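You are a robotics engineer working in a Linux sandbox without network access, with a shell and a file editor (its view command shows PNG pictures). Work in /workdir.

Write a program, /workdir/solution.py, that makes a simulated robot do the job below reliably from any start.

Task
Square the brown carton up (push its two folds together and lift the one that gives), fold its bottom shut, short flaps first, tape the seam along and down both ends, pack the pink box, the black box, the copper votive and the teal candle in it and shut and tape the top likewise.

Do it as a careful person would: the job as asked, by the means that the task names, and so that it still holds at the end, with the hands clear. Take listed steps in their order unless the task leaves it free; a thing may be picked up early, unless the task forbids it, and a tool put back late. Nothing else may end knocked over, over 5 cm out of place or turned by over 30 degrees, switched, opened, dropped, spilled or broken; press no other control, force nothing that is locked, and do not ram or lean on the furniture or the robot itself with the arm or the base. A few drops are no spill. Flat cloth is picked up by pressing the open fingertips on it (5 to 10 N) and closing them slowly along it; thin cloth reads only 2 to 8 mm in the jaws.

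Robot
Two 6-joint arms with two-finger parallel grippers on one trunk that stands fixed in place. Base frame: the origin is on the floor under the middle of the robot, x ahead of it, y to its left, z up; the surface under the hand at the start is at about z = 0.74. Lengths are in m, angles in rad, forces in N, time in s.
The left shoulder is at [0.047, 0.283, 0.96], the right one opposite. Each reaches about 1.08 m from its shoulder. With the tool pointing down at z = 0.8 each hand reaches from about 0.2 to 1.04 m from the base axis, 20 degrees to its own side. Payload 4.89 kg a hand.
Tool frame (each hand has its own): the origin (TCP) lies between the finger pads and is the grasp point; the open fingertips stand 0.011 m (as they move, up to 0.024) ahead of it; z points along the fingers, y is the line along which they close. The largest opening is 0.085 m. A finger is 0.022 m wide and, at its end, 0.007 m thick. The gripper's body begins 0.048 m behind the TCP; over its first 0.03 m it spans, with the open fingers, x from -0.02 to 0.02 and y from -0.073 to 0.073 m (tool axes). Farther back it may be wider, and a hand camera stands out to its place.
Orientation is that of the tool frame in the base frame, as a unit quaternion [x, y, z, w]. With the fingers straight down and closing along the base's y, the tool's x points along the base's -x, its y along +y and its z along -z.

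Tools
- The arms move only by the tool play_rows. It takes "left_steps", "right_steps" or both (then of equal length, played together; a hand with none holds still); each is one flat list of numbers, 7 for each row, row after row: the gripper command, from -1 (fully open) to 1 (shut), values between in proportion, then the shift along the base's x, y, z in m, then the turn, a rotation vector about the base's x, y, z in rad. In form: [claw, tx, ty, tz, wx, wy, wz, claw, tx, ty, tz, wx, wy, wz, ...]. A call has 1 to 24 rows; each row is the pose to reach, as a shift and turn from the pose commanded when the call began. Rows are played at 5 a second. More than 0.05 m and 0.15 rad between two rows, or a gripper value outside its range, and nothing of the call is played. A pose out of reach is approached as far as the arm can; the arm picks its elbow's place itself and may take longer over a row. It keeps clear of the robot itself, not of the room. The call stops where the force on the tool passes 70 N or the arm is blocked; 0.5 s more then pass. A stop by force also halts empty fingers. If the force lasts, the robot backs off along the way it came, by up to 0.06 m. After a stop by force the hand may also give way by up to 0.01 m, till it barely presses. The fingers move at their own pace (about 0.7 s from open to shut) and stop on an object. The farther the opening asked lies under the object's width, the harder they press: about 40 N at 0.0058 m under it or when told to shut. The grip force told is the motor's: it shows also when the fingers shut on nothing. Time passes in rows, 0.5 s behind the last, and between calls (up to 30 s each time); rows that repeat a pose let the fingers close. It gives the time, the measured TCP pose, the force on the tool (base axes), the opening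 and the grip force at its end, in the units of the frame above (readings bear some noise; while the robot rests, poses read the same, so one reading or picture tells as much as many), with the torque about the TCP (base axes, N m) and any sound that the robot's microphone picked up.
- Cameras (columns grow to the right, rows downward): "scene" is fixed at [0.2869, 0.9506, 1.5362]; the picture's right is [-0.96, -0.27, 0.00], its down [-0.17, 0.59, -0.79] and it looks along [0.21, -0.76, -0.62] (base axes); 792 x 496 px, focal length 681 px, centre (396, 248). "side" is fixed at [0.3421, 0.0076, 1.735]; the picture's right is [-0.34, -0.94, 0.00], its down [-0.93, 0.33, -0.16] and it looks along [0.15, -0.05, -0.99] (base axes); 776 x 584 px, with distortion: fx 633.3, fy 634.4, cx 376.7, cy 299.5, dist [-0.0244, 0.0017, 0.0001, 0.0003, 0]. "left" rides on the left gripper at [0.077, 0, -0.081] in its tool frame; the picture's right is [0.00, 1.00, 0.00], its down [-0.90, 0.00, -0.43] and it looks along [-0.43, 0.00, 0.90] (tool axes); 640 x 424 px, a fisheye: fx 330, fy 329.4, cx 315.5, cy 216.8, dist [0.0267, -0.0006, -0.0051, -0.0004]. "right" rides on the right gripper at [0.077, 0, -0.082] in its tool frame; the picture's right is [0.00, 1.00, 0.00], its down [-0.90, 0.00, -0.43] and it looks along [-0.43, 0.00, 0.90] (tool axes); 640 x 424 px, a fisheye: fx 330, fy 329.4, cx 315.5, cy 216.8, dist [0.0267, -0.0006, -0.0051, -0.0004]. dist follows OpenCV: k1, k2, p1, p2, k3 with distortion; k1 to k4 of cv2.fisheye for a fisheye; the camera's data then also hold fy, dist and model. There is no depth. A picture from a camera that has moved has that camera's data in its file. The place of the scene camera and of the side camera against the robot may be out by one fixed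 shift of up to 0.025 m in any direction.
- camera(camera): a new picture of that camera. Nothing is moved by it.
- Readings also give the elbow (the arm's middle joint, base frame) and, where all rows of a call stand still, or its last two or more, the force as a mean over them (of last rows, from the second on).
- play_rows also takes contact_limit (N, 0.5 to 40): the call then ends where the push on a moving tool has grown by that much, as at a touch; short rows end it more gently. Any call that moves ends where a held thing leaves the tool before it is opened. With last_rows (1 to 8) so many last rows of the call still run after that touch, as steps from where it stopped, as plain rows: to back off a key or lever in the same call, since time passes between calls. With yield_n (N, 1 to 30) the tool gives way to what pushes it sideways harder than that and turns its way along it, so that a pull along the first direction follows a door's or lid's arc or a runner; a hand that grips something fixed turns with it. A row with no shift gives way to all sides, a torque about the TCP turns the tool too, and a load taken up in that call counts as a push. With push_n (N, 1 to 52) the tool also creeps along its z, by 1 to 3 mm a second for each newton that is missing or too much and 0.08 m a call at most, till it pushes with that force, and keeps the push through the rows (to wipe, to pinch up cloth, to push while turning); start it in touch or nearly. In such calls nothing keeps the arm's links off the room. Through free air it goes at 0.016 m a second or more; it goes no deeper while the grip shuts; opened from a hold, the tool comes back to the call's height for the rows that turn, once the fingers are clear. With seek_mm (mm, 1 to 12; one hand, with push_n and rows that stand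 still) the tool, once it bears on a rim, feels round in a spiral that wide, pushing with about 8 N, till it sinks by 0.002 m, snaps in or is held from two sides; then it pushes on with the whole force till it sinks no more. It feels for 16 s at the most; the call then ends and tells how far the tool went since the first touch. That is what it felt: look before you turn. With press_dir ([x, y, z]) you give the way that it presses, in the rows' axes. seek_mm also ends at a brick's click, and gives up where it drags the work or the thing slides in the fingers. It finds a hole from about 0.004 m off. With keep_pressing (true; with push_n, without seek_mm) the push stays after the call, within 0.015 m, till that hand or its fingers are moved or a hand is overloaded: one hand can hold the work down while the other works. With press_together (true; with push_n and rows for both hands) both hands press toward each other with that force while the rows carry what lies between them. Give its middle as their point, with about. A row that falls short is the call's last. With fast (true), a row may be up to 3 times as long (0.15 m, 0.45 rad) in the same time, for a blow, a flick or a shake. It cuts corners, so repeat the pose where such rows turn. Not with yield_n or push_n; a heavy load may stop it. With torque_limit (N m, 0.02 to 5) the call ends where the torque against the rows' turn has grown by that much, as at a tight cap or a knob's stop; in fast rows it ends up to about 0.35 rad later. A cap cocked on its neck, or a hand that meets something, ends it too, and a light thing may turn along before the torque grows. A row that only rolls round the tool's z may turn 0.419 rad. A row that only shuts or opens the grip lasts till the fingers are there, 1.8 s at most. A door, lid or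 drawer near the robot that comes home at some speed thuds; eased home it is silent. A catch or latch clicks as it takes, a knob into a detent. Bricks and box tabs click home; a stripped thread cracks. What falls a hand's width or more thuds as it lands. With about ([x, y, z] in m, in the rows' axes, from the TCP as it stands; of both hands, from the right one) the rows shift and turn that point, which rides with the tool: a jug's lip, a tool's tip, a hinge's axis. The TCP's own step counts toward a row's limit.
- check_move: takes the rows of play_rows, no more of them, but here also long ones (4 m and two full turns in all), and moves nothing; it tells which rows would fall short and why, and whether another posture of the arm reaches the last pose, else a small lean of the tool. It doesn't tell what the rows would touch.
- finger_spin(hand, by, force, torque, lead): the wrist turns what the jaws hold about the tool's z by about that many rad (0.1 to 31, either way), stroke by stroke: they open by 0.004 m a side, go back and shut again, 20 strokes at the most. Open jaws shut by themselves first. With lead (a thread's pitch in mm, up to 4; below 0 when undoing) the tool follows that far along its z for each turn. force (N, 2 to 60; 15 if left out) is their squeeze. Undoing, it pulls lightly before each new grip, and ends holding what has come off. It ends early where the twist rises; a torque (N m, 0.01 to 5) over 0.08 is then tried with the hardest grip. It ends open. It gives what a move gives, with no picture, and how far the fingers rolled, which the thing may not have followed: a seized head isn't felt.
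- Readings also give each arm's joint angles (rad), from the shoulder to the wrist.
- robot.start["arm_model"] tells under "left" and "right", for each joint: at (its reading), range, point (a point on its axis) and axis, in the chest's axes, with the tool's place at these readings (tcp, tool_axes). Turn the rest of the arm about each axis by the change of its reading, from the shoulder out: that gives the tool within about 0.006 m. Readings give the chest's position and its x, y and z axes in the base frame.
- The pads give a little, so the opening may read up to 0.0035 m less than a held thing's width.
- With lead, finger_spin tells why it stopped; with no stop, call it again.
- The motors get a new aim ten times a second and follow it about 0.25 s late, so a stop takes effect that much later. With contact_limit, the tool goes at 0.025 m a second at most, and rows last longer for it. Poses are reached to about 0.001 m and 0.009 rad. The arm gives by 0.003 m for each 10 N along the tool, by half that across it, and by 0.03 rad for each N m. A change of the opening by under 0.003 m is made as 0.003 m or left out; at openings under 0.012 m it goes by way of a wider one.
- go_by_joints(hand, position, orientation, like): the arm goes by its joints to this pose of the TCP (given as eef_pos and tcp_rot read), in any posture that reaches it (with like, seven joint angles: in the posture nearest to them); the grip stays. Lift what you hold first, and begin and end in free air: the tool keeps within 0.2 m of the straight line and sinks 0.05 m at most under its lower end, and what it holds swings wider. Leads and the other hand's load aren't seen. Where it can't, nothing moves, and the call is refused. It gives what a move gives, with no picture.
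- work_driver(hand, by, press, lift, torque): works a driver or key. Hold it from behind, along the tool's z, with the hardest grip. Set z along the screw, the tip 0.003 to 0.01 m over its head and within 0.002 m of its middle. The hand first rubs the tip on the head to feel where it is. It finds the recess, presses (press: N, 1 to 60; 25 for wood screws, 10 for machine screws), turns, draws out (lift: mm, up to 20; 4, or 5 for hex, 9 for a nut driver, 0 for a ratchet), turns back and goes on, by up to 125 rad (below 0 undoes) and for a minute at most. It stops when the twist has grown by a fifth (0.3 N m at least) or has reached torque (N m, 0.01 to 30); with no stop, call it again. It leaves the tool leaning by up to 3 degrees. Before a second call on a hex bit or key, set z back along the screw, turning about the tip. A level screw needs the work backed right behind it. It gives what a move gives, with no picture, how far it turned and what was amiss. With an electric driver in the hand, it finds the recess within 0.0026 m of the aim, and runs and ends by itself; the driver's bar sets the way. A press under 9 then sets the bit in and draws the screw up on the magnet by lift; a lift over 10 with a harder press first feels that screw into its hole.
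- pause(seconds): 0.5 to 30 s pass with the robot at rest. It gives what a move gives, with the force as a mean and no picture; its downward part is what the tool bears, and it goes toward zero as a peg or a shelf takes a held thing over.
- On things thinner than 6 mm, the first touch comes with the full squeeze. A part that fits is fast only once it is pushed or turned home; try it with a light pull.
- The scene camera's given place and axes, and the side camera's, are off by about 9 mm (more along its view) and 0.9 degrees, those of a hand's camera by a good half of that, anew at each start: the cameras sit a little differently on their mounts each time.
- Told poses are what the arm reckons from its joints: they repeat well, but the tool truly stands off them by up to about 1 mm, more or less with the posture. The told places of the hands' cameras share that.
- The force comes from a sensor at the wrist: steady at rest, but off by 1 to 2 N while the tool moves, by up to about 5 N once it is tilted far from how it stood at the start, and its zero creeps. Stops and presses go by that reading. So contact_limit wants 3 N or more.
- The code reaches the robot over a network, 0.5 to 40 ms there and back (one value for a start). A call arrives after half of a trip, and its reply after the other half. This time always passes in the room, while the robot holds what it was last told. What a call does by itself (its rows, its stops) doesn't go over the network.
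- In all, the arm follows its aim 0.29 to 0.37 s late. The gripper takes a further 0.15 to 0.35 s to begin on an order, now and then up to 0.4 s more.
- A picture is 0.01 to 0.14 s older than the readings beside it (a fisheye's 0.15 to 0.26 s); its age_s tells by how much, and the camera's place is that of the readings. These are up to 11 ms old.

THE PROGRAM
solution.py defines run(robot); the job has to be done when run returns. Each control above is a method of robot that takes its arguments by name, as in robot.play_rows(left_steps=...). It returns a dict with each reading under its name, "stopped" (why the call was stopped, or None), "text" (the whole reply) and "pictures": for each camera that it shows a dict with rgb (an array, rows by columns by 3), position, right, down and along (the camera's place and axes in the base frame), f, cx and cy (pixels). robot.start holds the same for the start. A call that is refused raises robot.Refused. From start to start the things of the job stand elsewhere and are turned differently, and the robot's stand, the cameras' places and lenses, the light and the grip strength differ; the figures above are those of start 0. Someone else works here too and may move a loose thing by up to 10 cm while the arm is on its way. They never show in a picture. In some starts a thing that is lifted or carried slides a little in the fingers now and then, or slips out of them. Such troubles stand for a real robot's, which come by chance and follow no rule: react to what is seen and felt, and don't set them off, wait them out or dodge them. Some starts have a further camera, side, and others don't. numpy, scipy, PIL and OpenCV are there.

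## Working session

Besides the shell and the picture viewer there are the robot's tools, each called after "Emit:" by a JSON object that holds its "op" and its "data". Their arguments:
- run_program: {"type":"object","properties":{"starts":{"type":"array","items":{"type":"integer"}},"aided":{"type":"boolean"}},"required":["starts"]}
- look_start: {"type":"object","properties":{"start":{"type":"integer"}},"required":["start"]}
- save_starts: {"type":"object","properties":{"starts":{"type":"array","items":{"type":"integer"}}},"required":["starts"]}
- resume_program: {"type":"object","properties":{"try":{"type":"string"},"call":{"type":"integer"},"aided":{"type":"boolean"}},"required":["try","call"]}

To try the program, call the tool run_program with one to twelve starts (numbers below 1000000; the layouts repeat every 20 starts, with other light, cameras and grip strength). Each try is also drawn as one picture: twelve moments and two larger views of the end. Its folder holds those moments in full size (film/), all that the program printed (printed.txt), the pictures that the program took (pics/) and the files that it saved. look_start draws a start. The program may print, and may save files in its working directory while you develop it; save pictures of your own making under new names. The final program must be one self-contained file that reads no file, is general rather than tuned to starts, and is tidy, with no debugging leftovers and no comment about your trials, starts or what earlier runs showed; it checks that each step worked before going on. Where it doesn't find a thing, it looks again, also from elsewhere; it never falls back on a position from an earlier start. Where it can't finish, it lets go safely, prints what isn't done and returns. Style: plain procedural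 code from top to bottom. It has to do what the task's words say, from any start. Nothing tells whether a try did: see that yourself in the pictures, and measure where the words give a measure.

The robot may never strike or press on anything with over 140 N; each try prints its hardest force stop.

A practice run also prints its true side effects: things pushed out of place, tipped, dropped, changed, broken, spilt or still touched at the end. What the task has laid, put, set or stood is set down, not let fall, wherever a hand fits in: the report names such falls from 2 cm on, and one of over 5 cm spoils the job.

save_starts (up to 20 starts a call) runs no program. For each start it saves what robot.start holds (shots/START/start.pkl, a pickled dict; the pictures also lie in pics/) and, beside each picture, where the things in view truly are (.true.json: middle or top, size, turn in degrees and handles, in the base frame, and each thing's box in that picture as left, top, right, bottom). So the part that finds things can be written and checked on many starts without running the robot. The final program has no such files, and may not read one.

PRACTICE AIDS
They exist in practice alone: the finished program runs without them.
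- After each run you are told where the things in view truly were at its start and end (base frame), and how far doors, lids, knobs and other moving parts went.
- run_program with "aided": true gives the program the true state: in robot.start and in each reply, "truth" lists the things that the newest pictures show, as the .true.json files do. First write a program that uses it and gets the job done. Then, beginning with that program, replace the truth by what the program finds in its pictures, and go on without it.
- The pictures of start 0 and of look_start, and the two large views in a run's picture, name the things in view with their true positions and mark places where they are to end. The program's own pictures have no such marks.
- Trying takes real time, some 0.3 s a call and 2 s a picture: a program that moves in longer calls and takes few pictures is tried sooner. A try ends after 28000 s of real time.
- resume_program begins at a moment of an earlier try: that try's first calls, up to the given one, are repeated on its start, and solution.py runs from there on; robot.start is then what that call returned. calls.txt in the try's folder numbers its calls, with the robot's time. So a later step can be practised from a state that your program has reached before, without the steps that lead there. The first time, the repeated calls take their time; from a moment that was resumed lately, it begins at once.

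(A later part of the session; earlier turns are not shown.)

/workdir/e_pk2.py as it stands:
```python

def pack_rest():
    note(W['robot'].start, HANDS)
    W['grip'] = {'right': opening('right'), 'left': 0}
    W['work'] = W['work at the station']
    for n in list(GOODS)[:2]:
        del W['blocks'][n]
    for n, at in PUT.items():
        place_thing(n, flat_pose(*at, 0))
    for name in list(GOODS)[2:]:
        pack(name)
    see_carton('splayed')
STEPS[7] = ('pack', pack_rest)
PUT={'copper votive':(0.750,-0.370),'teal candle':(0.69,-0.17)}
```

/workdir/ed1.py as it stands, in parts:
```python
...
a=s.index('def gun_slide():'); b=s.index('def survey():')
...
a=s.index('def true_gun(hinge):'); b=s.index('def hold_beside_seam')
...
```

```bash
cd /workdir && ./lg 085_start818 7 -q | cut -c1-130 | grep -v "pic \|lying\|doubted" | head -30; EXP=e_pk2.py ./mk 7 084_start823 7
```

```text
 407.7 ===== 7 pack
 495.6 grasp copper votive (0.389 -0.111 0.740 | -135.0) [0.004 0. 0.057] -0.013
 495.6 parking copper votive (0.390 -0.170 0.740 | -120.0)
 495.6 grasp copper votive (0.389 -0.111 0.740 | -105.0) [0.01 0. 0.054] 0.018
 502.8 copper votive [ 0.389 -0.112 -2.593] 0.775 0.852
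 502.8 teal candle [ 0.489 -0.198 0. ] 0.0 0.0
 517.9 l[501,550,1220] F0,0,0 o0 r[385,-178,793] F-1,-1,2 o50g17 @ 3 (right hand): TOUCH
 517.9 set down -0.001
 521.7 grasp copper votive (0.390 -0.170 0.740 | -165.0) [0.004 0. 0.057] 0.018
 524.3 copper votive [ 0.39 -0.167 -4.569] 0.907 0.863
 524.3 teal candle [ 0.394 -0.283 0.085] 0.635 0.764
 547.3 r[500,5,804] F0,0,-1 o49g18 @ 6 (right hand): TOUCH
 547.3 set down 0.0
 552.0 grasp teal candle (0.395 -0.284 0.740 | 180.0) [0.004 0. 0.063] 0.04
 555.6 teal candle [ 0.393 -0.283 5.14 ] 0.874 0.806
 578.6 r[405,70,810] F0,-1,0 o48g17 @ 6 (right hand): TOUCH
 578.6 set down 0.0
 586.3 splayed [ 0.451 0.039 13.787 -1.831 -17.016 -17.966 -20.986 -17.29 ] 0.35 0.809
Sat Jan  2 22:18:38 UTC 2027
resume 084_start823 call ['234', '533.7', 's', 'play_rows']
```

Emit:
{"op": "resume_program", "data": {"try": "084_start823", "call": 277, "aided": true}}

```text
start 823: the program ran to its end; ended at 751 s after 38 calls; force stops 0; side effects: none; picture: runs/086_start823/film.png
truly, at the start (base frame, m): brown carton middle [0.78, 0.169, 0.742], turned -106.0 degrees; pink box middle [0.733, -0.266, 0.763], turned -21.0 degrees; brown carton inside top [0.737, 0.182, 0.823], turned -106.0 degrees; black box middle [0.557, -0.133, 0.757], turned 46.0 degrees; copper votive middle [0.558, 0.082, 0.771], turned 176.0 degrees; teal candle middle [0.467, 0.052, 0.773], turned 100.0 degrees; brown carton right bottom flap middle [0.644, 0.016, 0.745], turned to -0.0 degrees (shut 90.0, open 0.0); brown carton right wall middle [0.728, -0.008, 0.745], turned to 2.0 degrees (shut 90.0, open 0.0); brown carton back bottom flap middle [0.647, 0.042, 0.751], turned to 0.0 degrees (shut 90.0, open 0.0); brown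 carton back wall middle [0.735, 0.016, 0.751], turned to 178.0 degrees (shut 90.0, open 0.0); brown carton left bottom flap middle [0.703, 0.218, 0.748], turned to 0.0 degrees (shut 90.0, open 0.0); brown carton right top flap middle [0.811, -0.033, 0.745], turned to -0.0 degrees (shut 90.0, open 0.0); brown carton front bottom flap middle [0.692, 0.195, 0.742], turned to 0.0 degrees (shut 90.0, open 0.0); brown carton back top flap middle [0.822, -0.01, 0.751], turned to 0.0 degrees (shut 90.0, open 0.0); brown carton left wall middle [0.787, 0.193, 0.748], turned to 2.0 degrees (shut 90.0, open 0.0); video lamp middle [0.418, -0.489, 0.513], turned 45.0 degrees
truly, at the end (base frame, m): brown carton middle [0.529, 0.112, 0.792], turned 18.0 degrees; pink box middle [0.584, 0.075, 0.77], turned -72.0 degrees; brown carton inside top [0.555, 0.035, 0.748], turned 18.0 degrees; black box middle [0.534, -0.003, 0.764], turned -72.0 degrees; copper votive middle [0.61, 0.004, 0.778], turned 180.0 degrees; teal candle middle [0.508, 0.068, 0.78], turned 59.0 degrees; brown carton front top flap middle [0.525, 0.125, 0.882], turned to -18.5 degrees (shut 90.0, open 0.0); brown carton left top flap middle [0.443, -0.003, 0.877], turned to -19.9 degrees (shut 90.0, open 0.0); brown carton back top flap middle [0.591, -0.055, 0.881], turned to -21.3 degrees (shut 90.0, open 0.0); brown carton right top flap middle [0.673, 0.075, 0.877], turned to -21.1 degrees (shut 90.0, open 0.0); brown carton left wall middle [0.456, 0.002, 0.792], turned to 87.7 degrees (shut 90.0, open 0.0); brown carton back wall middle [0.586, -0.041, 0.793], turned to 92.3 degrees (shut 90.0, open 0.0); brown carton right wall middle [0.659, 0.069, 0.792], turned to 87.7 degrees (shut 90.0, open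 0.0); brown carton left bottom flap middle [0.494, 0.016, 0.746], turned to 89.7 degrees (shut 90.0, open 0.0); brown carton front bottom flap middle [0.542, 0.074, 0.742], turned to 89.9 degrees (shut 90.0, open 0.0); brown carton back bottom flap middle [0.573, -0.002, 0.742], turned to 90.0 degrees (shut 90.0, open 0.0)
truly, parts that move: brown carton right bottom flap turns from 90 (shut) to 0 (open) degrees: -0 at the start, -1.7 to 93.4 on the way, 89.7 at the end; brown carton right wall turns from 90 (shut) to 0 (open) degrees: 2 at the start, 2 to 135 on the way, 87.7 at the end; brown carton back bottom flap turns from 90 (shut) to 0 (open) degrees: 0 at the start, 0 to 90.3 on the way, 90 at the end; brown carton back wall turns from 90 (shut) to 0 (open) degrees: 178 at the start, 45 to 178 on the way, 92.3 at the end; brown carton left bottom flap turns from 90 (shut) to 0 (open) degrees: 0 at the start, -0.4 to 92.7 on the way, 89.7 at the end; brown carton right top flap turns from 90 (shut) to 0 (open) degrees: -0 at the start, -47.2 to -0 on the way, -21.1 at the end; brown carton front bottom flap turns from 90 (shut) to 0 (open) degrees: 0 at the start, 0 to 90.3 on the way, 89.9 at the end; brown carton back top flap turns from 90 (shut) to 0 (open) degrees: 0 at the start, -47.7 to 4 on the way, -21.3 at the end
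done 7 t=750
```

```bash
cd /workdir && ./mk final && cp solution.py final_087.py && rm -rf src_087 && cp -r src src_087 && wc -l solution.py && awk 'length>130' solution.py | wc -l && grep -n "trace\|open(\|pickle\|truth\|DEV" solution.py; python3 - <<'EOF'
import ast,re
s=open('/workdir/solution.py').read(); t=ast.parse(s)
names=[]
for n in t.body:
    if isinstance(n,(ast.FunctionDef,ast.ClassDef)): names.append(n.name)
    elif isinstance(n,ast.Assign):
        for x in n.targets:
            names+=[y.id for y in ast.walk(x) if isinstance(y,ast.Name)]
    elif isinstance(n,(ast.Import,ast.ImportFrom)): names+=[a.asname or a.name for a in n.names]
used={x.id for x in ast.walk(t) if isinstance(x,ast.Name) and isinstance(x.ctx,ast.Load)}
print('unused',[n for n in names if n not in used]); print('dups',[n for n in set(names) if names.count(n)>1])
import builtins
stored={x.id for x in ast.walk(t) if isinstance(x,ast.Name) and not isinstance(x.ctx,ast.Load)}|{a.arg for x in ast.walk(t) if isinstance(x,ast.arguments) for a in x.args+x.kwonlyargs+[y for y in (x.vararg,x.kwarg) if y]}|{x.name for x in ast.walk(t) if isinstance(x,(ast.FunctionDef,ast.ExceptHandler))}
print('undefined',used-stored-set(names)-set(dir(builtins)))
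EOF
head -30 solution.py
```

```text
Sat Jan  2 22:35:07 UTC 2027
2235 solution.py
0
unused ['run']
dups []
undefined set()
"""Set up a flat carton, tape its bottom, pack four goods in it and tape its top, with two arms."""
import itertools

import cv2
import numpy as np
from scipy.ndimage import uniform_filter
from scipy.optimize import least_squares
from scipy.spatial import ConvexHull
from scipy.spatial.transform import Rotation

X, Y, Z = np.eye(3)
HANDS = ('left', 'right')
SIDE = {'left': 1, 'right': -1}
WIDE = 0.085
TABLE = 0.74

# What the program knows: the last readings, what it has commanded, and where things are.
W = {}


class Stuck(Exception):
    """A step did not work and cannot be made good."""


# ---------------------------------------------------------------- poses

inv = np.linalg.inv
norm = np.linalg.norm
```

Emit:
{"op": "run_program", "data": {"starts": [900,901,902,903,904,905,906,907,908,909,910,911]}}

```text
start 900: the program ran to its end; ended at 781 s after 343 calls; force stops 0; side effects: none; picture: runs/087_start900/film.png
truly, at the start (base frame, m): brown carton middle [0.545, 0.16, 0.742], turned -90.0 degrees; pink box middle [0.465, -0.274, 0.763], turned 117.0 degrees; brown carton inside top [0.5, 0.16, 0.823], turned -90.0 degrees; black box middle [0.645, -0.255, 0.757], turned 0.0 degrees; copper votive middle [0.512, -0.15, 0.771], turned 135.0 degrees; teal candle middle [0.559, -0.283, 0.773], turned 24.0 degrees; video lamp switch middle [0.8, -0.502, 1.033], slid to 0.008 (shut 0.0, open 0.008); brown carton left wall middle [0.545, 0.185, 0.748], turned to 2.0 degrees (shut 90.0, open 0.0); brown carton left bottom flap middle [0.458, 0.185, 0.748], turned to 0.0 degrees (shut 90.0, open 0.0);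 brown carton right top flap middle [0.632, -0.025, 0.745], turned to -0.0 degrees (shut 90.0, open 0.0); brown carton front bottom flap middle [0.454, 0.16, 0.742], turned to 0.0 degrees (shut 90.0, open 0.0); brown carton left top flap middle [0.632, 0.185, 0.748], turned to 0.0 degrees (shut 90.0, open 0.0); brown carton back top flap middle [0.636, 0.0, 0.751], turned to 0.0 degrees (shut 90.0, open 0.0); brown carton right wall middle [0.545, -0.025, 0.745], turned to 2.0 degrees (shut 90.0, open 0.0); brown carton front top flap middle [0.636, 0.16, 0.742], turned to 0.0 degrees (shut 90.0, open 0.0); red tape gun middle [0.549, 0.374, 0.769], turned 10.0 degrees
truly, at the end (base frame, m): brown carton middle [0.507, 0.111, 0.792], turned 14.0 degrees; pink box middle [0.558, 0.069, 0.77], turned -75.0 degrees; brown carton inside top [0.527, 0.031, 0.748], turned 14.0 degrees; black box middle [0.504, -0.007, 0.764], turned -76.0 degrees; copper votive middle [0.58, -0.003, 0.778], turned 90.0 degrees; teal candle middle [0.483, 0.069, 0.78], turned 129.0 degrees; brown carton front top flap middle [0.517, 0.071, 0.843], turned to 90.2 degrees (shut 90.0, open 0.0); brown carton back top flap middle [0.544, -0.007, 0.843], turned to 90.2 degrees (shut 90.0, open 0.0); brown carton left top flap middle [0.466, 0.018, 0.839], turned to 89.9 degrees (shut 90.0, open 0.0); brown carton right top flap middle [0.595, 0.047, 0.839], turned to 89.9 degrees (shut 90.0, open 0.0); brown carton back wall middle [0.554, -0.046, 0.792], turned to 92.4 degrees (shut 90.0, open 0.0); brown carton left wall middle [0.427, 0.006, 0.792], turned to 87.6 degrees (shut 90.0, open 0.0); brown carton right wall middle [0.634, 0.058, 0.792], turned to 87.6 degrees (shut 90.0, open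 0.0); brown carton left bottom flap middle [0.466, 0.017, 0.745], turned to 89.7 degrees (shut 90.0, open 0.0); brown carton front bottom flap middle [0.517, 0.071, 0.742], turned to 90.0 degrees (shut 90.0, open 0.0); brown carton back bottom flap middle [0.544, -0.007, 0.742], turned to 90.0 degrees (shut 90.0, open 0.0)
truly, parts that move: video lamp switch slides from 0 (shut) to 8 (open) mm: 8 at the start, 8 to 8 on the way, 8 at the end; brown carton left wall turns from 90 (shut) to 0 (open) degrees: 2 at the start, 2 to 135 on the way, 87.6 at the end; brown carton left bottom flap turns from 90 (shut) to 0 (open) degrees: 0 at the start, -1.1 to 92.9 on the way, 89.7 at the end; brown carton right top flap turns from 90 (shut) to 0 (open) degrees: -0 at the start, -45.3 to 90 on the way, 89.9 at the end; brown carton front bottom flap turns from 90 (shut) to 0 (open) degrees: 0 at the start, 0 to 90.4 on the way, 90 at the end; brown carton left top flap turns from 90 (shut) to 0 (open) degrees: 0 at the start, -46.1 to 90.8 on the way, 89.9 at the end; brown carton back top flap turns from 90 (shut) to 0 (open) degrees: 0 at the start, -45.5 to 90.3 on the way, 90.2 at the end; brown carton right wall turns from 90 (shut) to 0 (open) degrees: 2 at the start, 2 to 90.3 on the way, 87.6 at the end
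The carton is set up, packed and taped.

start 901: the program ran to its end; ended at 786 s after 341 calls; force stops 0; side effects: none; picture: runs/087_start901/film.png
truly, at the start (base frame, m): brown carton middle [0.616, 0.249, 0.742], turned -100.0 degrees; pink box middle [0.548, -0.093, 0.763], turned -123.0 degrees; brown carton inside top [0.572, 0.257, 0.823], turned -100.0 degrees; black box middle [0.68, -0.137, 0.757], turned -122.0 degrees; copper votive middle [0.75, -0.015, 0.771], turned 84.0 degrees; teal candle middle [0.431, -0.128, 0.773], turned 147.0 degrees; red tape gun middle [0.607, 0.477, 0.769], turned 10.0 degrees; brown carton left wall middle [0.621, 0.274, 0.748], turned to 2.0 degrees (shut 90.0, open 0.0); brown carton left bottom flap middle [0.535, 0.289, 0.748], turned to 0.0 degrees (shut 90.0, open 0.0); brown carton front bottom flap middle [0.526, 0.265, 0.742], turned to 0.0 degrees (shut 90.0, open 0.0); brown carton left top flap middle [0.707, 0.259, 0.748], turned to 0.0 degrees (shut 90.0, open 0.0); brown carton front top flap middle [0.706, 0.233, 0.742], turned to 0.0 degrees (shut 90.0, open 0.0); brown carton back wall middle [0.589, 0.092, 0.751], turned to 178.0 degrees (shut 90.0, open 0.0); brown carton right bottom flap middle [0.498, 0.082, 0.745], turned to -0.0 degrees (shut 90.0, open 0.0); brown carton back bottom flap middle [0.499, 0.108, 0.751], turned to 0.0 degrees (shut 90.0, open 0.0); brown carton back top flap middle [0.679, 0.076, 0.751], turned to 0.0 degrees (shut 90.0, open 0.0)
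truly, at the end (base frame, m): brown carton middle [0.485, 0.123, 0.792], turned 11.0 degrees; pink box middle [0.533, 0.078, 0.77], turned -79.0 degrees; brown carton inside top [0.5, 0.042, 0.748], turned 11.0 degrees; black box middle [0.474, 0.004, 0.764], turned 101.0 degrees; copper votive middle [0.551, 0.002, 0.778], turned -26.0 degrees; teal candle middle [0.457, 0.084, 0.78], turned -107.0 degrees; brown carton front top flap middle [0.492, 0.083, 0.843], turned to 90.2 degrees (shut 90.0, open 0.0); brown carton back top flap middle [0.513, 0.003, 0.843], turned to 90.2 degrees (shut 90.0, open 0.0); brown carton left top flap middle [0.437, 0.032, 0.839], turned to 89.9 degrees (shut 90.0, open 0.0); brown carton right top flap middle [0.568, 0.053, 0.839], turned to 89.9 degrees (shut 90.0, open 0.0); brown carton back wall middle [0.521, -0.037, 0.792], turned to 92.4 degrees (shut 90.0, open 0.0); brown carton left wall middle [0.398, 0.023, 0.792], turned to 87.6 degrees (shut 90.0, open 0.0); brown carton right wall middle [0.608, 0.062, 0.792], turned to 87.6 degrees (shut 90.0, open 0.0); brown carton front bottom flap middle [0.492, 0.083, 0.742], turned to 90.0 degrees (shut 90.0, open 0.0); brown carton left bottom flap middle [0.437, 0.032, 0.745], turned to 89.7 degrees (shut 90.0, open 0.0); brown carton back bottom flap middle [0.513, 0.003, 0.742], turned to 90.0 degrees (shut 90.0, open 0.0)
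truly, parts that move: brown carton left wall turns from 90 (shut) to 0 (open) degrees: 2 at the start, 2 to 135 on the way, 87.6 at the end; brown carton left bottom flap turns from 90 (shut) to 0 (open) degrees: 0 at the start, -0.2 to 92 on the way, 89.7 at the end; brown carton front bottom flap turns from 90 (shut) to 0 (open) degrees: 0 at the start, 0 to 90.3 on the way, 90 at the end; brown carton left top flap turns from 90 (shut) to 0 (open) degrees: 0 at the start, -46.5 to 90.7 on the way, 89.9 at the end; brown carton front top flap turns from 90 (shut) to 0 (open) degrees: 0 at the start, -44.2 to 90.3 on the way, 90.2 at the end; brown carton back wall turns from 90 (shut) to 0 (open) degrees: 178 at the start, 45 to 178 on the way, 92.4 at the end; brown carton right bottom flap turns from 90 (shut) to 0 (open) degrees: -0 at the start, -0.1 to 92.4 on the way, 89.7 at the end; brown carton back bottom flap turns from 90 (shut) to 0 (open) degrees: 0 at the start, 0 to 90.3 on the way, 90 at the end
The carton is set up, packed and taped.

start 902: the program ran to its end; ended at 735 s after 324 calls; force stops 0; side effects: none; picture: runs/087_start902/film.png
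truly, at the start (base frame, m): brown carton middle [0.486, 0.236, 0.742], turned -76.0 degrees; pink box middle [0.396, -0.12, 0.763], turned -102.0 degrees; brown carton inside top [0.443, 0.225, 0.823], turned -76.0 degrees; black box middle [0.608, -0.044, 0.757], turned 19.0 degrees; copper votive middle [0.309, -0.079, 0.771], turned 149.0 degrees; teal candle middle [0.306, -0.25, 0.773], turned 167.0 degrees; red tape gun middle [0.473, 0.454, 0.769], turned 3.0 degrees; brown carton left top flap middle [0.565, 0.281, 0.748], turned to 0.0 degrees (shut 90.0, open 0.0); brown carton back wall middle [0.525, 0.081, 0.751], turned to 178.0 degrees (shut 90.0, open 0.0); brown carton front top flap middle [0.575, 0.258, 0.742], turned to 0.0 degrees (shut 90.0, open 0.0); brown carton back bottom flap middle [0.436, 0.058, 0.751], turned to 0.0 degrees (shut 90.0, open 0.0); carton leaflet middle [0.82, 0.023, 0.873], turned -88.0 degrees; brown carton back top flap middle [0.613, 0.103, 0.751], turned to 0.0 degrees (shut 90.0, open 0.0); brown carton left wall middle [0.48, 0.26, 0.748], turned to 2.0 degrees (shut 90.0, open 0.0); video lamp switch middle [0.7, -0.452, 1.033], slid to 0.008 (shut 0.0, open 0.008)
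truly, at the end (base frame, m): brown carton middle [0.448, 0.165, 0.792], turned 21.0 degrees; pink box middle [0.505, 0.13, 0.77], turned -68.0 degrees; brown carton inside top [0.478, 0.089, 0.748], turned 21.0 degrees; black box middle [0.46, 0.048, 0.764], turned -68.0 degrees; copper votive middle [0.535, 0.06, 0.778], turned 51.0 degrees; teal candle middle [0.428, 0.12, 0.78], turned -37.0 degrees; brown carton front top flap middle [0.463, 0.128, 0.843], turned to 90.2 degrees (shut 90.0, open 0.0); brown carton left top flap middle [0.419, 0.068, 0.839], turned to 89.9 degrees (shut 90.0, open 0.0); brown carton back top flap middle [0.499, 0.053, 0.843], turned to 90.2 degrees (shut 90.0, open 0.0); brown carton right top flap middle [0.543, 0.113, 0.839], turned to 89.9 degrees (shut 90.0, open 0.0); brown carton left wall middle [0.381, 0.051, 0.792], turned to 87.6 degrees (shut 90.0, open 0.0); brown carton back wall middle [0.513, 0.015, 0.792], turned to 92.4 degrees (shut 90.0, open 0.0); brown carton right wall middle [0.58, 0.129, 0.792], turned to 87.6 degrees (shut 90.0, open 0.0); brown carton left bottom flap middle [0.419, 0.068, 0.745], turned to 89.7 degrees (shut 90.0, open 0.0); brown carton front bottom flap middle [0.463, 0.128, 0.742], turned to 90.0 degrees (shut 90.0, open 0.0); brown carton back bottom flap middle [0.499, 0.053, 0.742], turned to 90.0 degrees (shut 90.0, open 0.0)
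truly, parts that move: brown carton left top flap turns from 90 (shut) to 0 (open) degrees: 0 at the start, -46 to 90 on the way, 89.9 at the end; brown carton back wall turns from 90 (shut) to 0 (open) degrees: 178 at the start, 45 to 178 on the way, 92.4 at the end; brown carton front top flap turns from 90 (shut) to 0 (open) degrees: 0 at the start, -44.6 to 90.3 on the way, 90.2 at the end; brown carton back bottom flap turns from 90 (shut) to 0 (open) degrees: 0 at the start, 0 to 90.3 on the way, 90 at the end; brown carton back top flap turns from 90 (shut) to 0 (open) degrees: 0 at the start, -46.9 to 90.3 on the way, 90.2 at the end; brown carton left wall turns from 90 (shut) to 0 (open) degrees: 2 at the start, 2 to 135 on the way, 87.6 at the end; video lamp switch slides from 0 (shut) to 8 (open) mm: 8 at the start, 8 to 8 on the way, 8 at the end; brown carton left bottom flap turns from 90 (shut) to 0 (open) degrees: 0 at the start, -0.6 to 91.3 on the way, 89.7 at the end
The carton is set up, packed and taped.

start 903: the program ran to its end; ended at 848 s after 361 calls; force stops 0; side effects: none; picture: runs/087_start903/film.png
truly, at the start (base frame, m): brown carton middle [0.78, 0.169, 0.742], turned -106.0 degrees; pink box middle [0.733, -0.266, 0.763], turned -21.0 degrees; brown carton inside top [0.737, 0.182, 0.823], turned -106.0 degrees; black box middle [0.557, -0.133, 0.757], turned 46.0 degrees; copper votive middle [0.558, 0.082, 0.771], turned 176.0 degrees; teal candle middle [0.467, 0.052, 0.773], turned 100.0 degrees; video lamp switch middle [0.529, -0.461, 1.033], slid to 0.008 (shut 0.0, open 0.008); brown carton left bottom flap middle [0.703, 0.218, 0.748], turned to 0.0 degrees (shut 90.0, open 0.0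); brown carton front bottom flap middle [0.692, 0.195, 0.742], turned to 0.0 degrees (shut 90.0, open 0.0); brown carton left wall middle [0.787, 0.193, 0.748], turned to 2.0 degrees (shut 90.0, open 0.0); brown carton back bottom flap middle [0.647, 0.042, 0.751], turned to 0.0 degrees (shut 90.0, open 0.0); brown carton back wall middle [0.735, 0.016, 0.751], turned to 178.0 degrees (shut 90.0, open 0.0); brown carton left top flap middle [0.871, 0.169, 0.748], turned to 0.0 degrees (shut 90.0, open 0.0)
truly, at the end (base frame, m): brown carton middle [0.525, 0.105, 0.792], turned 18.0 degrees; pink box middle [0.579, 0.069, 0.77], turned -71.0 degrees; brown carton inside top [0.551, 0.028, 0.748], turned 18.0 degrees; black box middle [0.53, -0.01, 0.764], turned -71.0 degrees; copper votive middle [0.606, -0.004, 0.778], turned 75.0 degrees; teal candle middle [0.503, 0.064, 0.78], turned 59.0 degrees; brown carton front top flap middle [0.538, 0.067, 0.843], turned to 90.2 degrees (shut 90.0, open 0.0); brown carton left top flap middle [0.491, 0.009, 0.839], turned to 89.9 degrees (shut 90.0, open 0.0); brown carton back top flap middle [0.57, -0.009, 0.843], turned to 90.2 degrees (shut 90.0, open 0.0); brown carton right top flap middle [0.617, 0.048, 0.839], turned to 89.9 degrees (shut 90.0, open 0.0); brown carton left wall middle [0.453, -0.005, 0.792], turned to 87.7 degrees (shut 90.0, open 0.0); brown carton back wall middle [0.583, -0.048, 0.792], turned to 92.3 degrees (shut 90.0, open 0.0); brown carton right wall middle [0.656, 0.063, 0.792], turned to 87.7 degrees (shut 90.0, open 0.0); brown carton left bottom flap middle [0.491, 0.009, 0.745], turned to 89.7 degrees (shut 90.0, open 0.0); brown carton front bottom flap middle [0.538, 0.067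, 0.742], turned to 90.0 degrees (shut 90.0, open 0.0); brown carton back bottom flap middle [0.57, -0.009, 0.742], turned to 90.0 degrees (shut 90.0, open 0.0)
truly, parts that move: video lamp switch slides from 0 (shut) to 8 (open) mm: 8 at the start, 8 to 8 on the way, 8 at the end; brown carton left bottom flap turns from 90 (shut) to 0 (open) degrees: 0 at the start, 0 to 92.3 on the way, 89.7 at the end; brown carton front bottom flap turns from 90 (shut) to 0 (open) degrees: 0 at the start, 0 to 90.3 on the way, 90 at the end; brown carton left wall turns from 90 (shut) to 0 (open) degrees: 2 at the start, 2 to 135 on the way, 87.7 at the end; brown carton back bottom flap turns from 90 (shut) to 0 (open) degrees: 0 at the start, 0 to 90.3 on the way, 90 at the end; brown carton back wall turns from 90 (shut) to 0 (open) degrees: 178 at the start, 45 to 178 on the way, 92.3 at the end; brown carton left top flap turns from 90 (shut) to 0 (open) degrees: 0 at the start, -43.5 to 90.9 on the way, 89.9 at the end; brown carton back top flap turns from 90 (shut) to 0 (open) degrees: 0 at the start, -46.5 to 90.3 on the way, 90.2 at the end
The carton is set up, packed and taped.

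start 904: the program ran to its end; ended at 545 s after 250 calls; force stops 0; side effects: order votive broken; order votive was dropped, not set down; copper votive was let fall 6075 cm into its place; picture: runs/087_start904/film.png
truly, at the start (base frame, m): brown carton middle [0.347, 0.143, 0.742], turned -63.0 degrees; pink box middle [0.253, -0.196, 0.763], turned -48.0 degrees; brown carton inside top [0.307, 0.123, 0.823], turned -63.0 degrees; black box middle [0.567, -0.192, 0.757], turned -139.0 degrees; copper votive middle [0.433, -0.25, 0.771], turned -37.0 degrees; teal candle middle [0.347, -0.245, 0.773], turned 101.0 degrees; video lamp switch middle [0.65, -0.502, 1.033], slid to 0.008 (shut 0.0, open 0.008); video lamp middle [0.591, -0.6, 0.513], turned 90.0 degrees; carton leaflet middle [0.743, 0.009, 0.873], turned -91.0 degrees; brown carton left top flap middle [0.413, 0.206, 0.748], turned to 0.0 degrees (shut 90.0, open 0.0); brown carton front top flap middle [0.428, 0.185, 0.742], turned to 0.0 degrees (shut 90.0, open 0.0); red tape gun middle [0.436, 0.416, 0.769], turned 11.0 degrees; brown carton back top flap middle [0.501, 0.043, 0.751], turned to 0.0 degrees (shut 90.0, open 0.0); brown carton right wall middle [0.431, -0.022, 0.745], turned to 2.0 degrees (shut 90.0, open 0.0); brown carton right bottom flap middle [0.353, -0.061, 0.745], turned to -0.0 degrees (shut 90.0, open 0.0); brown carton right top flap middle [0.509, 0.018, 0.745], turned to -0.0 degrees (shut 90.0, open 0.0)
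truly, at the end (base frame, m): brown carton middle [0.4, 0.072, 0.792], turned 14.0 degrees; pink box middle [0.452, 0.029, 0.77], turned 104.0 degrees; brown carton inside top [0.42, -0.007, 0.748], turned 14.0 degrees; black box middle [0.397, -0.044, 0.764], turned 104.0 degrees; copper votive middle [-8.046, 0.43, -59.974], turned -38.0 degrees; teal candle middle [0.347, -0.245, 0.773], turned 101.0 degrees; brown carton left top flap middle [0.305, -0.037, 0.877], turned to -21.3 degrees (shut 90.0, open 0.0); brown carton back top flap middle [0.449, -0.099, 0.881], turned to -20.1 degrees (shut 90.0, open 0.0); brown carton left wall middle [0.32, -0.033, 0.792], turned to 87.7 degrees (shut 90.0, open 0.0); brown carton front top flap middle [0.397, 0.086, 0.881], turned to -20.1 degrees (shut 90.0, open 0.0); brown carton back wall middle [0.446, -0.085, 0.792], turned to 92.3 degrees (shut 90.0, open 0.0); brown carton right top flap middle [0.54, 0.023, 0.877], turned to -19.6 degrees (shut 90.0, open 0.0); brown carton left bottom flap middle [0.359, -0.021, 0.745], turned to 89.8 degrees (shut 90.0, open 0.0); brown carton back bottom flap middle [0.436, -0.046, 0.742], turned to 90.1 degrees (shut 90.0, open 0.0); brown carton front bottom flap middle [0.41, 0.033, 0.742], turned to 90.1 degrees (shut 90.0, open 0.0); brown carton right wall middle [0.527, 0.019, 0.792], turned to 87.7 degrees (shut 90.0, open 0.0)
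truly, parts that move: video lamp switch slides from 0 (shut) to 8 (open) mm: 8 at the start, 8 to 8 on the way, 8 at the end; brown carton left top flap turns from 90 (shut) to 0 (open) degrees: 0 at the start, -47.7 to 0 on the way, -21.3 at the end; brown carton front top flap turns from 90 (shut) to 0 (open) degrees: 0 at the start, -45.6 to 2.9 on the way, -20.1 at the end; brown carton back top flap turns from 90 (shut) to 0 (open) degrees: 0 at the start, -45 to 1.6 on the way, -20.1 at the end; brown carton right wall turns from 90 (shut) to 0 (open) degrees: 2 at the start, 2 to 90.2 on the way, 87.7 at the end; brown carton right bottom flap turns from 90 (shut) to 0 (open) degrees: -0 at the start, -0.3 to 92.6 on the way, 89.8 at the end; brown carton right top flap turns from 90 (shut) to 0 (open) degrees: -0 at the start, -43.9 to -0 on the way, -19.6 at the end; brown carton back wall turns from 90 (shut) to 0 (open) degrees: 178 at the start, 45 to 178 on the way, 92.3 at the end
Stopped: the copper votive is not to be found. Not done: pack the goods; fold its top shut; tape its top.

start 905: the program ran to its end; ended at 803 s after 350 calls; force stops 0; side effects: none; picture: runs/087_start905/film.png
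truly, at the start (base frame, m): brown carton middle [0.495, 0.26, 0.742], turned -90.0 degrees; pink box middle [0.611, -0.085, 0.763], turned -166.0 degrees; brown carton inside top [0.45, 0.26, 0.823], turned -90.0 degrees; black box middle [0.465, -0.051, 0.757], turned 179.0 degrees; copper votive middle [0.5, -0.142, 0.771], turned -64.0 degrees; teal candle middle [0.411, -0.194, 0.773], turned -132.0 degrees; red tape gun middle [0.499, 0.474, 0.769], turned 10.0 degrees; brown carton left top flap middle [0.582, 0.285, 0.748], turned to 0.0 degrees (shut 90.0, open 0.0); brown carton front top flap middle [0.586, 0.26, 0.742], turned to 0.0 degrees (shut 90.0, open 0.0); carton leaflet middle [0.834, 0.18, 0.873], turned -90.0 degrees; brown carton left wall middle [0.495, 0.285, 0.748], turned to 2.0 degrees (shut 90.0, open 0.0); brown carton right wall middle [0.495, 0.075, 0.745], turned to 2.0 degrees (shut 90.0, open 0.0); brown carton back top flap middle [0.586, 0.1, 0.751], turned to 0.0 degrees (shut 90.0, open 0.0); brown carton back wall middle [0.495, 0.1, 0.751], turned to 178.0 degrees (shut 90.0, open 0.0); brown carton right bottom flap middle [0.408, 0.075, 0.745], turned to -0.0 degrees (shut 90.0, open 0.0); brown carton back bottom flap middle [0.404, 0.1, 0.751], turned to 0.0 degrees (shut 90.0, open 0.0)
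truly, at the end (base frame, m): brown carton middle [0.485, 0.18, 0.792], turned 22.0 degrees; pink box middle [0.542, 0.144, 0.77], turned 112.0 degrees; brown carton inside top [0.515, 0.104, 0.748], turned 22.0 degrees; black box middle [0.497, 0.067, 0.764], turned 112.0 degrees; copper votive middle [0.57, 0.078, 0.778], turned -145.0 degrees; teal candle middle [0.468, 0.13, 0.78], turned -36.0 degrees; brown carton front top flap middle [0.5, 0.142, 0.843], turned to 90.2 degrees (shut 90.0, open 0.0); brown carton left top flap middle [0.456, 0.082, 0.839], turned to 89.9 degrees (shut 90.0, open 0.0); brown carton back top flap middle [0.536, 0.068, 0.843], turned to 90.2 degrees (shut 90.0, open 0.0); brown carton right top flap middle [0.58, 0.128, 0.839], turned to 89.9 degrees (shut 90.0, open 0.0); brown carton left wall middle [0.418, 0.065, 0.792], turned to 87.6 degrees (shut 90.0, open 0.0); brown carton back wall middle [0.551, 0.03, 0.792], turned to 92.4 degrees (shut 90.0, open 0.0); brown carton right wall middle [0.617, 0.144, 0.792], turned to 87.6 degrees (shut 90.0, open 0.0); brown carton left bottom flap middle [0.456, 0.082, 0.745], turned to 89.7 degrees (shut 90.0, open 0.0); brown carton front bottom flap middle [0.5, 0.142, 0.742], turned to 90.0 degrees (shut 90.0, open 0.0); brown carton back bottom flap middle [0.536, 0.068, 0.742], turned to 90.0 degrees (shut 90.0, open 0.0)
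truly, parts that move: brown carton left top flap turns from 90 (shut) to 0 (open) degrees: 0 at the start, -45.8 to 90.5 on the way, 89.9 at the end; brown carton front top flap turns from 90 (shut) to 0 (open) degrees: 0 at the start, -45.5 to 90.3 on the way, 90.2 at the end; brown carton left wall turns from 90 (shut) to 0 (open) degrees: 2 at the start, 2 to 135 on the way, 87.6 at the end; brown carton right wall turns from 90 (shut) to 0 (open) degrees: 2 at the start, 2 to 90.7 on the way, 87.6 at the end; brown carton back top flap turns from 90 (shut) to 0 (open) degrees: 0 at the start, -45.8 to 90.3 on the way, 90.2 at the end; brown carton back wall turns from 90 (shut) to 0 (open) degrees: 178 at the start, 45 to 178 on the way, 92.4 at the end; brown carton right bottom flap turns from 90 (shut) to 0 (open) degrees: -0 at the start, -0.4 to 93.6 on the way, 89.7 at the end; brown carton back bottom flap turns from 90 (shut) to 0 (open) degrees: 0 at the start, 0 to 90.3 on the way, 90 at the end
The carton is set up, packed and taped.

start 906: the program ran to its end; ended at 833 s after 367 calls; force stops 0; side effects: none; picture: runs/087_start906/film.png
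truly, at the start (base frame, m): brown carton middle [0.48, 0.146, 0.742], turned -82.0 degrees; pink box middle [0.304, -0.066, 0.763], turned -15.0 degrees; brown carton inside top [0.436, 0.14, 0.823], turned -82.0 degrees; black box middle [0.707, -0.158, 0.757], turned -140.0 degrees; copper votive middle [0.47, -0.175, 0.771], turned -53.0 degrees; teal candle middle [0.388, -0.171, 0.773], turned 112.0 degrees; carton leaflet middle [0.755, 0.272, 0.873], turned -95.0 degrees; video lamp switch middle [0.7, -0.402, 1.033], slid to 0.008 (shut 0.0, open 0.008); brown carton back wall middle [0.503, -0.012, 0.751], turned to 178.0 degrees (shut 90.0, open 0.0); red tape gun middle [0.457, 0.502, 0.769], turned -2.0 degrees; brown carton back top flap middle [0.593, 0.001, 0.751], turned to 0.0 degrees (shut 90.0, open 0.0); brown carton back bottom flap middle [0.413, -0.025, 0.751], turned to 0.0 degrees (shut 90.0, open 0.0); brown carton left top flap middle [0.563, 0.183, 0.748], turned to 0.0 degrees (shut 90.0, open 0.0); brown carton front top flap middle [0.571, 0.159, 0.742], turned to 0.0 degrees (shut 90.0, open 0.0); brown carton left wall middle [0.477, 0.171, 0.748], turned to 2.0 degrees (shut 90.0, open 0.0); video lamp middle [0.641, -0.5, 0.513], turned 90.0 degrees
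truly, at the end (base frame, m): brown carton middle [0.366, 0.073, 0.792], turned 13.0 degrees; pink box middle [0.417, 0.03, 0.77], turned 103.0 degrees; brown carton inside top [0.385, -0.006, 0.748], turned 13.0 degrees; black box middle [0.361, -0.044, 0.764], turned 104.0 degrees; copper votive middle [0.437, -0.044, 0.778], turned -176.0 degrees; teal candle middle [0.34, 0.031, 0.78], turned -159.0 degrees; brown carton front top flap middle [0.375, 0.034, 0.843], turned to 90.2 degrees (shut 90.0, open 0.0); brown carton back top flap middle [0.401, -0.045, 0.843], turned to 90.2 degrees (shut 90.0, open 0.0); brown carton left top flap middle [0.323, -0.02, 0.839], turned to 89.9 degrees (shut 90.0, open 0.0); brown carton right top flap middle [0.453, 0.008, 0.839], turned to 89.9 degrees (shut 90.0, open 0.0); brown carton back wall middle [0.41, -0.084, 0.792], turned to 92.4 degrees (shut 90.0, open 0.0); brown carton left wall middle [0.284, -0.031, 0.792], turned to 87.6 degrees (shut 90.0, open 0.0); brown carton right wall middle [0.492, 0.019, 0.792], turned to 87.6 degrees (shut 90.0, open 0.0); brown carton left bottom flap middle [0.323, -0.02, 0.745], turned to 89.7 degrees (shut 90.0, open 0.0); brown carton front bottom flap middle [0.375, 0.034, 0.742], turned to 90.0 degrees (shut 90.0, open 0.0); brown carton back bottom flap middle [0.401, -0.045, 0.742], turned to 90.0 degrees (shut 90.0, open 0.0)
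truly, parts that move: video lamp switch slides from 0 (shut) to 8 (open) mm: 8 at the start, 8 to 8 on the way, 8 at the end; brown carton back wall turns from 90 (shut) to 0 (open) degrees: 178 at the start, 45 to 178 on the way, 92.4 at the end; brown carton back top flap turns from 90 (shut) to 0 (open) degrees: 0 at the start, -45.6 to 90.3 on the way, 90.2 at the end; brown carton back bottom flap turns from 90 (shut) to 0 (open) degrees: 0 at the start, 0 to 90.3 on the way, 90 at the end; brown carton left top flap turns from 90 (shut) to 0 (open) degrees: 0 at the start, -39.6 to 90.2 on the way, 89.9 at the end; brown carton front top flap turns from 90 (shut) to 0 (open) degrees: 0 at the start, -45.1 to 90.3 on the way, 90.2 at the end; brown carton left wall turns from 90 (shut) to 0 (open) degrees: 2 at the start, 2 to 135 on the way, 87.6 at the end; brown carton left bottom flap turns from 90 (shut) to 0 (open) degrees: 0 at the start, -0.3 to 92.8 on the way, 89.7 at the end
The carton is set up, packed and taped.

start 907: the program ran to its end; ended at 758 s after 337 calls; force stops 0; side effects: none; picture: runs/087_start907/film.png
truly, at the start (base frame, m): brown carton middle [0.518, 0.171, 0.742], turned -82.0 degrees; pink box middle [0.69, -0.16, 0.763], turned 61.0 degrees; brown carton inside top [0.474, 0.165, 0.823], turned -82.0 degrees; black box middle [0.519, -0.198, 0.757], turned 173.0 degrees; copper votive middle [0.383, -0.11, 0.771], turned -23.0 degrees; teal candle middle [0.543, -0.12, 0.773], turned 170.0 degrees; red tape gun middle [0.525, 0.44, 0.769], turned 17.0 degrees; brown carton left top flap middle [0.601, 0.208, 0.748], turned to 0.0 degrees (shut 90.0, open 0.0); brown carton left wall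 middle [0.514, 0.196, 0.748], turned to 2.0 degrees (shut 90.0, open 0.0); brown carton front top flap middle [0.608, 0.184, 0.742], turned to 0.0 degrees (shut 90.0, open 0.0); brown carton back wall middle [0.54, 0.013, 0.751], turned to 178.0 degrees (shut 90.0, open 0.0); brown carton back bottom flap middle [0.45, 0.0, 0.751], turned to 0.0 degrees (shut 90.0, open 0.0); brown carton left bottom flap middle [0.428, 0.184, 0.748], turned to 0.0 degrees (shut 90.0, open 0.0); brown carton back top flap middle [0.631, 0.026, 0.751], turned to 0.0 degrees (shut 90.0, open 0.0); brown carton front bottom flap middle [0.428, 0.158, 0.742], turned to 0.0 degrees (shut 90.0, open 0.0); carton leaflet middle [0.841, 0.169, 0.873], turned -99.0 degrees
truly, at the end (base frame, m): brown carton middle [0.463, 0.126, 0.792], turned 18.0 degrees; pink box middle [0.518, 0.088, 0.77], turned 108.0 degrees; brown carton inside top [0.488, 0.048, 0.748], turned 18.0 degrees; black box middle [0.469, 0.009, 0.764], turned 109.0 degrees; copper votive middle [0.543, 0.018, 0.778], turned -109.0 degrees; teal candle middle [0.442, 0.082, 0.78], turned 117.0 degrees; brown carton front top flap middle [0.475, 0.087, 0.843], turned to 90.1 degrees (shut 90.0, open 0.0); brown carton left top flap middle [0.428, 0.03, 0.839], turned to 89.9 degrees (shut 90.0, open 0.0); brown carton back top flap middle [0.507, 0.011, 0.843], turned to 90.2 degrees (shut 90.0, open 0.0); brown carton right top flap middle [0.555, 0.069, 0.839], turned to 89.9 degrees (shut 90.0, open 0.0); brown carton left wall middle [0.39, 0.016, 0.792], turned to 87.6 degrees (shut 90.0, open 0.0); brown carton back wall middle [0.52, -0.027, 0.792], turned to 92.4 degrees (shut 90.0, open 0.0); brown carton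 right wall middle [0.593, 0.083, 0.792], turned to 87.6 degrees (shut 90.0, open 0.0); brown carton left bottom flap middle [0.428, 0.03, 0.745], turned to 89.7 degrees (shut 90.0, open 0.0); brown carton front bottom flap middle [0.475, 0.087, 0.742], turned to 90.0 degrees (shut 90.0, open 0.0); brown carton back bottom flap middle [0.507, 0.011, 0.742], turned to 90.0 degrees (shut 90.0, open 0.0)
truly, parts that move: brown carton left top flap turns from 90 (shut) to 0 (open) degrees: 0 at the start, -39.8 to 90.2 on the way, 89.9 at the end; brown carton left wall turns from 90 (shut) to 0 (open) degrees: 2 at the start, 2 to 135 on the way, 87.6 at the end; brown carton front top flap turns from 90 (shut) to 0 (open) degrees: 0 at the start, -46.3 to 90.3 on the way, 90.1 at the end; brown carton back wall turns from 90 (shut) to 0 (open) degrees: 178 at the start, 45 to 178 on the way, 92.4 at the end; brown carton back bottom flap turns from 90 (shut) to 0 (open) degrees: 0 at the start, 0 to 90.3 on the way, 90 at the end; brown carton left bottom flap turns from 90 (shut) to 0 (open) degrees: 0 at the start, -0.3 to 92.2 on the way, 89.7 at the end; brown carton back top flap turns from 90 (shut) to 0 (open) degrees: 0 at the start, -44.2 to 90.3 on the way, 90.2 at the end; brown carton front bottom flap turns from 90 (shut) to 0 (open) degrees: 0 at the start, 0 to 90.3 on the way, 90 at the end
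The carton is set up, packed and taped.

start 908: the program ran to its end; ended at 789 s after 362 calls; force stops 0; side effects: none; picture: runs/087_start908/film.png
truly, at the start (base frame, m): brown carton middle [0.445, 0.21, 0.742], turned -90.0 degrees; pink box middle [0.531, -0.113, 0.763], turned 18.0 degrees; brown carton inside top [0.4, 0.21, 0.823], turned -90.0 degrees; black box middle [0.521, -0.215, 0.757], turned -92.0 degrees; copper votive middle [0.287, -0.189, 0.771], turned 3.0 degrees; teal candle middle [0.637, -0.169, 0.773], turned -4.0 degrees; brown carton right top flap middle [0.532, 0.025, 0.745], turned to -0.0 degrees (shut 90.0, open 0.0); brown carton back top flap middle [0.536, 0.05, 0.751], turned to 0.0 degrees (shut 90.0, open 0.0); brown carton right wall middle [0.445, 0.025, 0.745], turned to 2.0 degrees (shut 90.0, open 0.0); brown carton back wall middle [0.445, 0.05, 0.751], turned to 178.0 degrees (shut 90.0, open 0.0); video lamp switch middle [0.7, -0.452, 1.033], slid to 0.008 (shut 0.0, open 0.008); brown carton right bottom flap middle [0.358, 0.025, 0.745], turned to -0.0 degrees (shut 90.0, open 0.0); brown carton back bottom flap middle [0.354, 0.05, 0.751], turned to 0.0 degrees (shut 90.0, open 0.0); red tape gun middle [0.449, 0.424, 0.769], turned 10.0 degrees; carton leaflet middle [0.784, 0.13, 0.873], turned -90.0 degrees; brown carton left top flap middle [0.532, 0.235, 0.748], turned to 0.0 degrees (shut 90.0, open 0.0)
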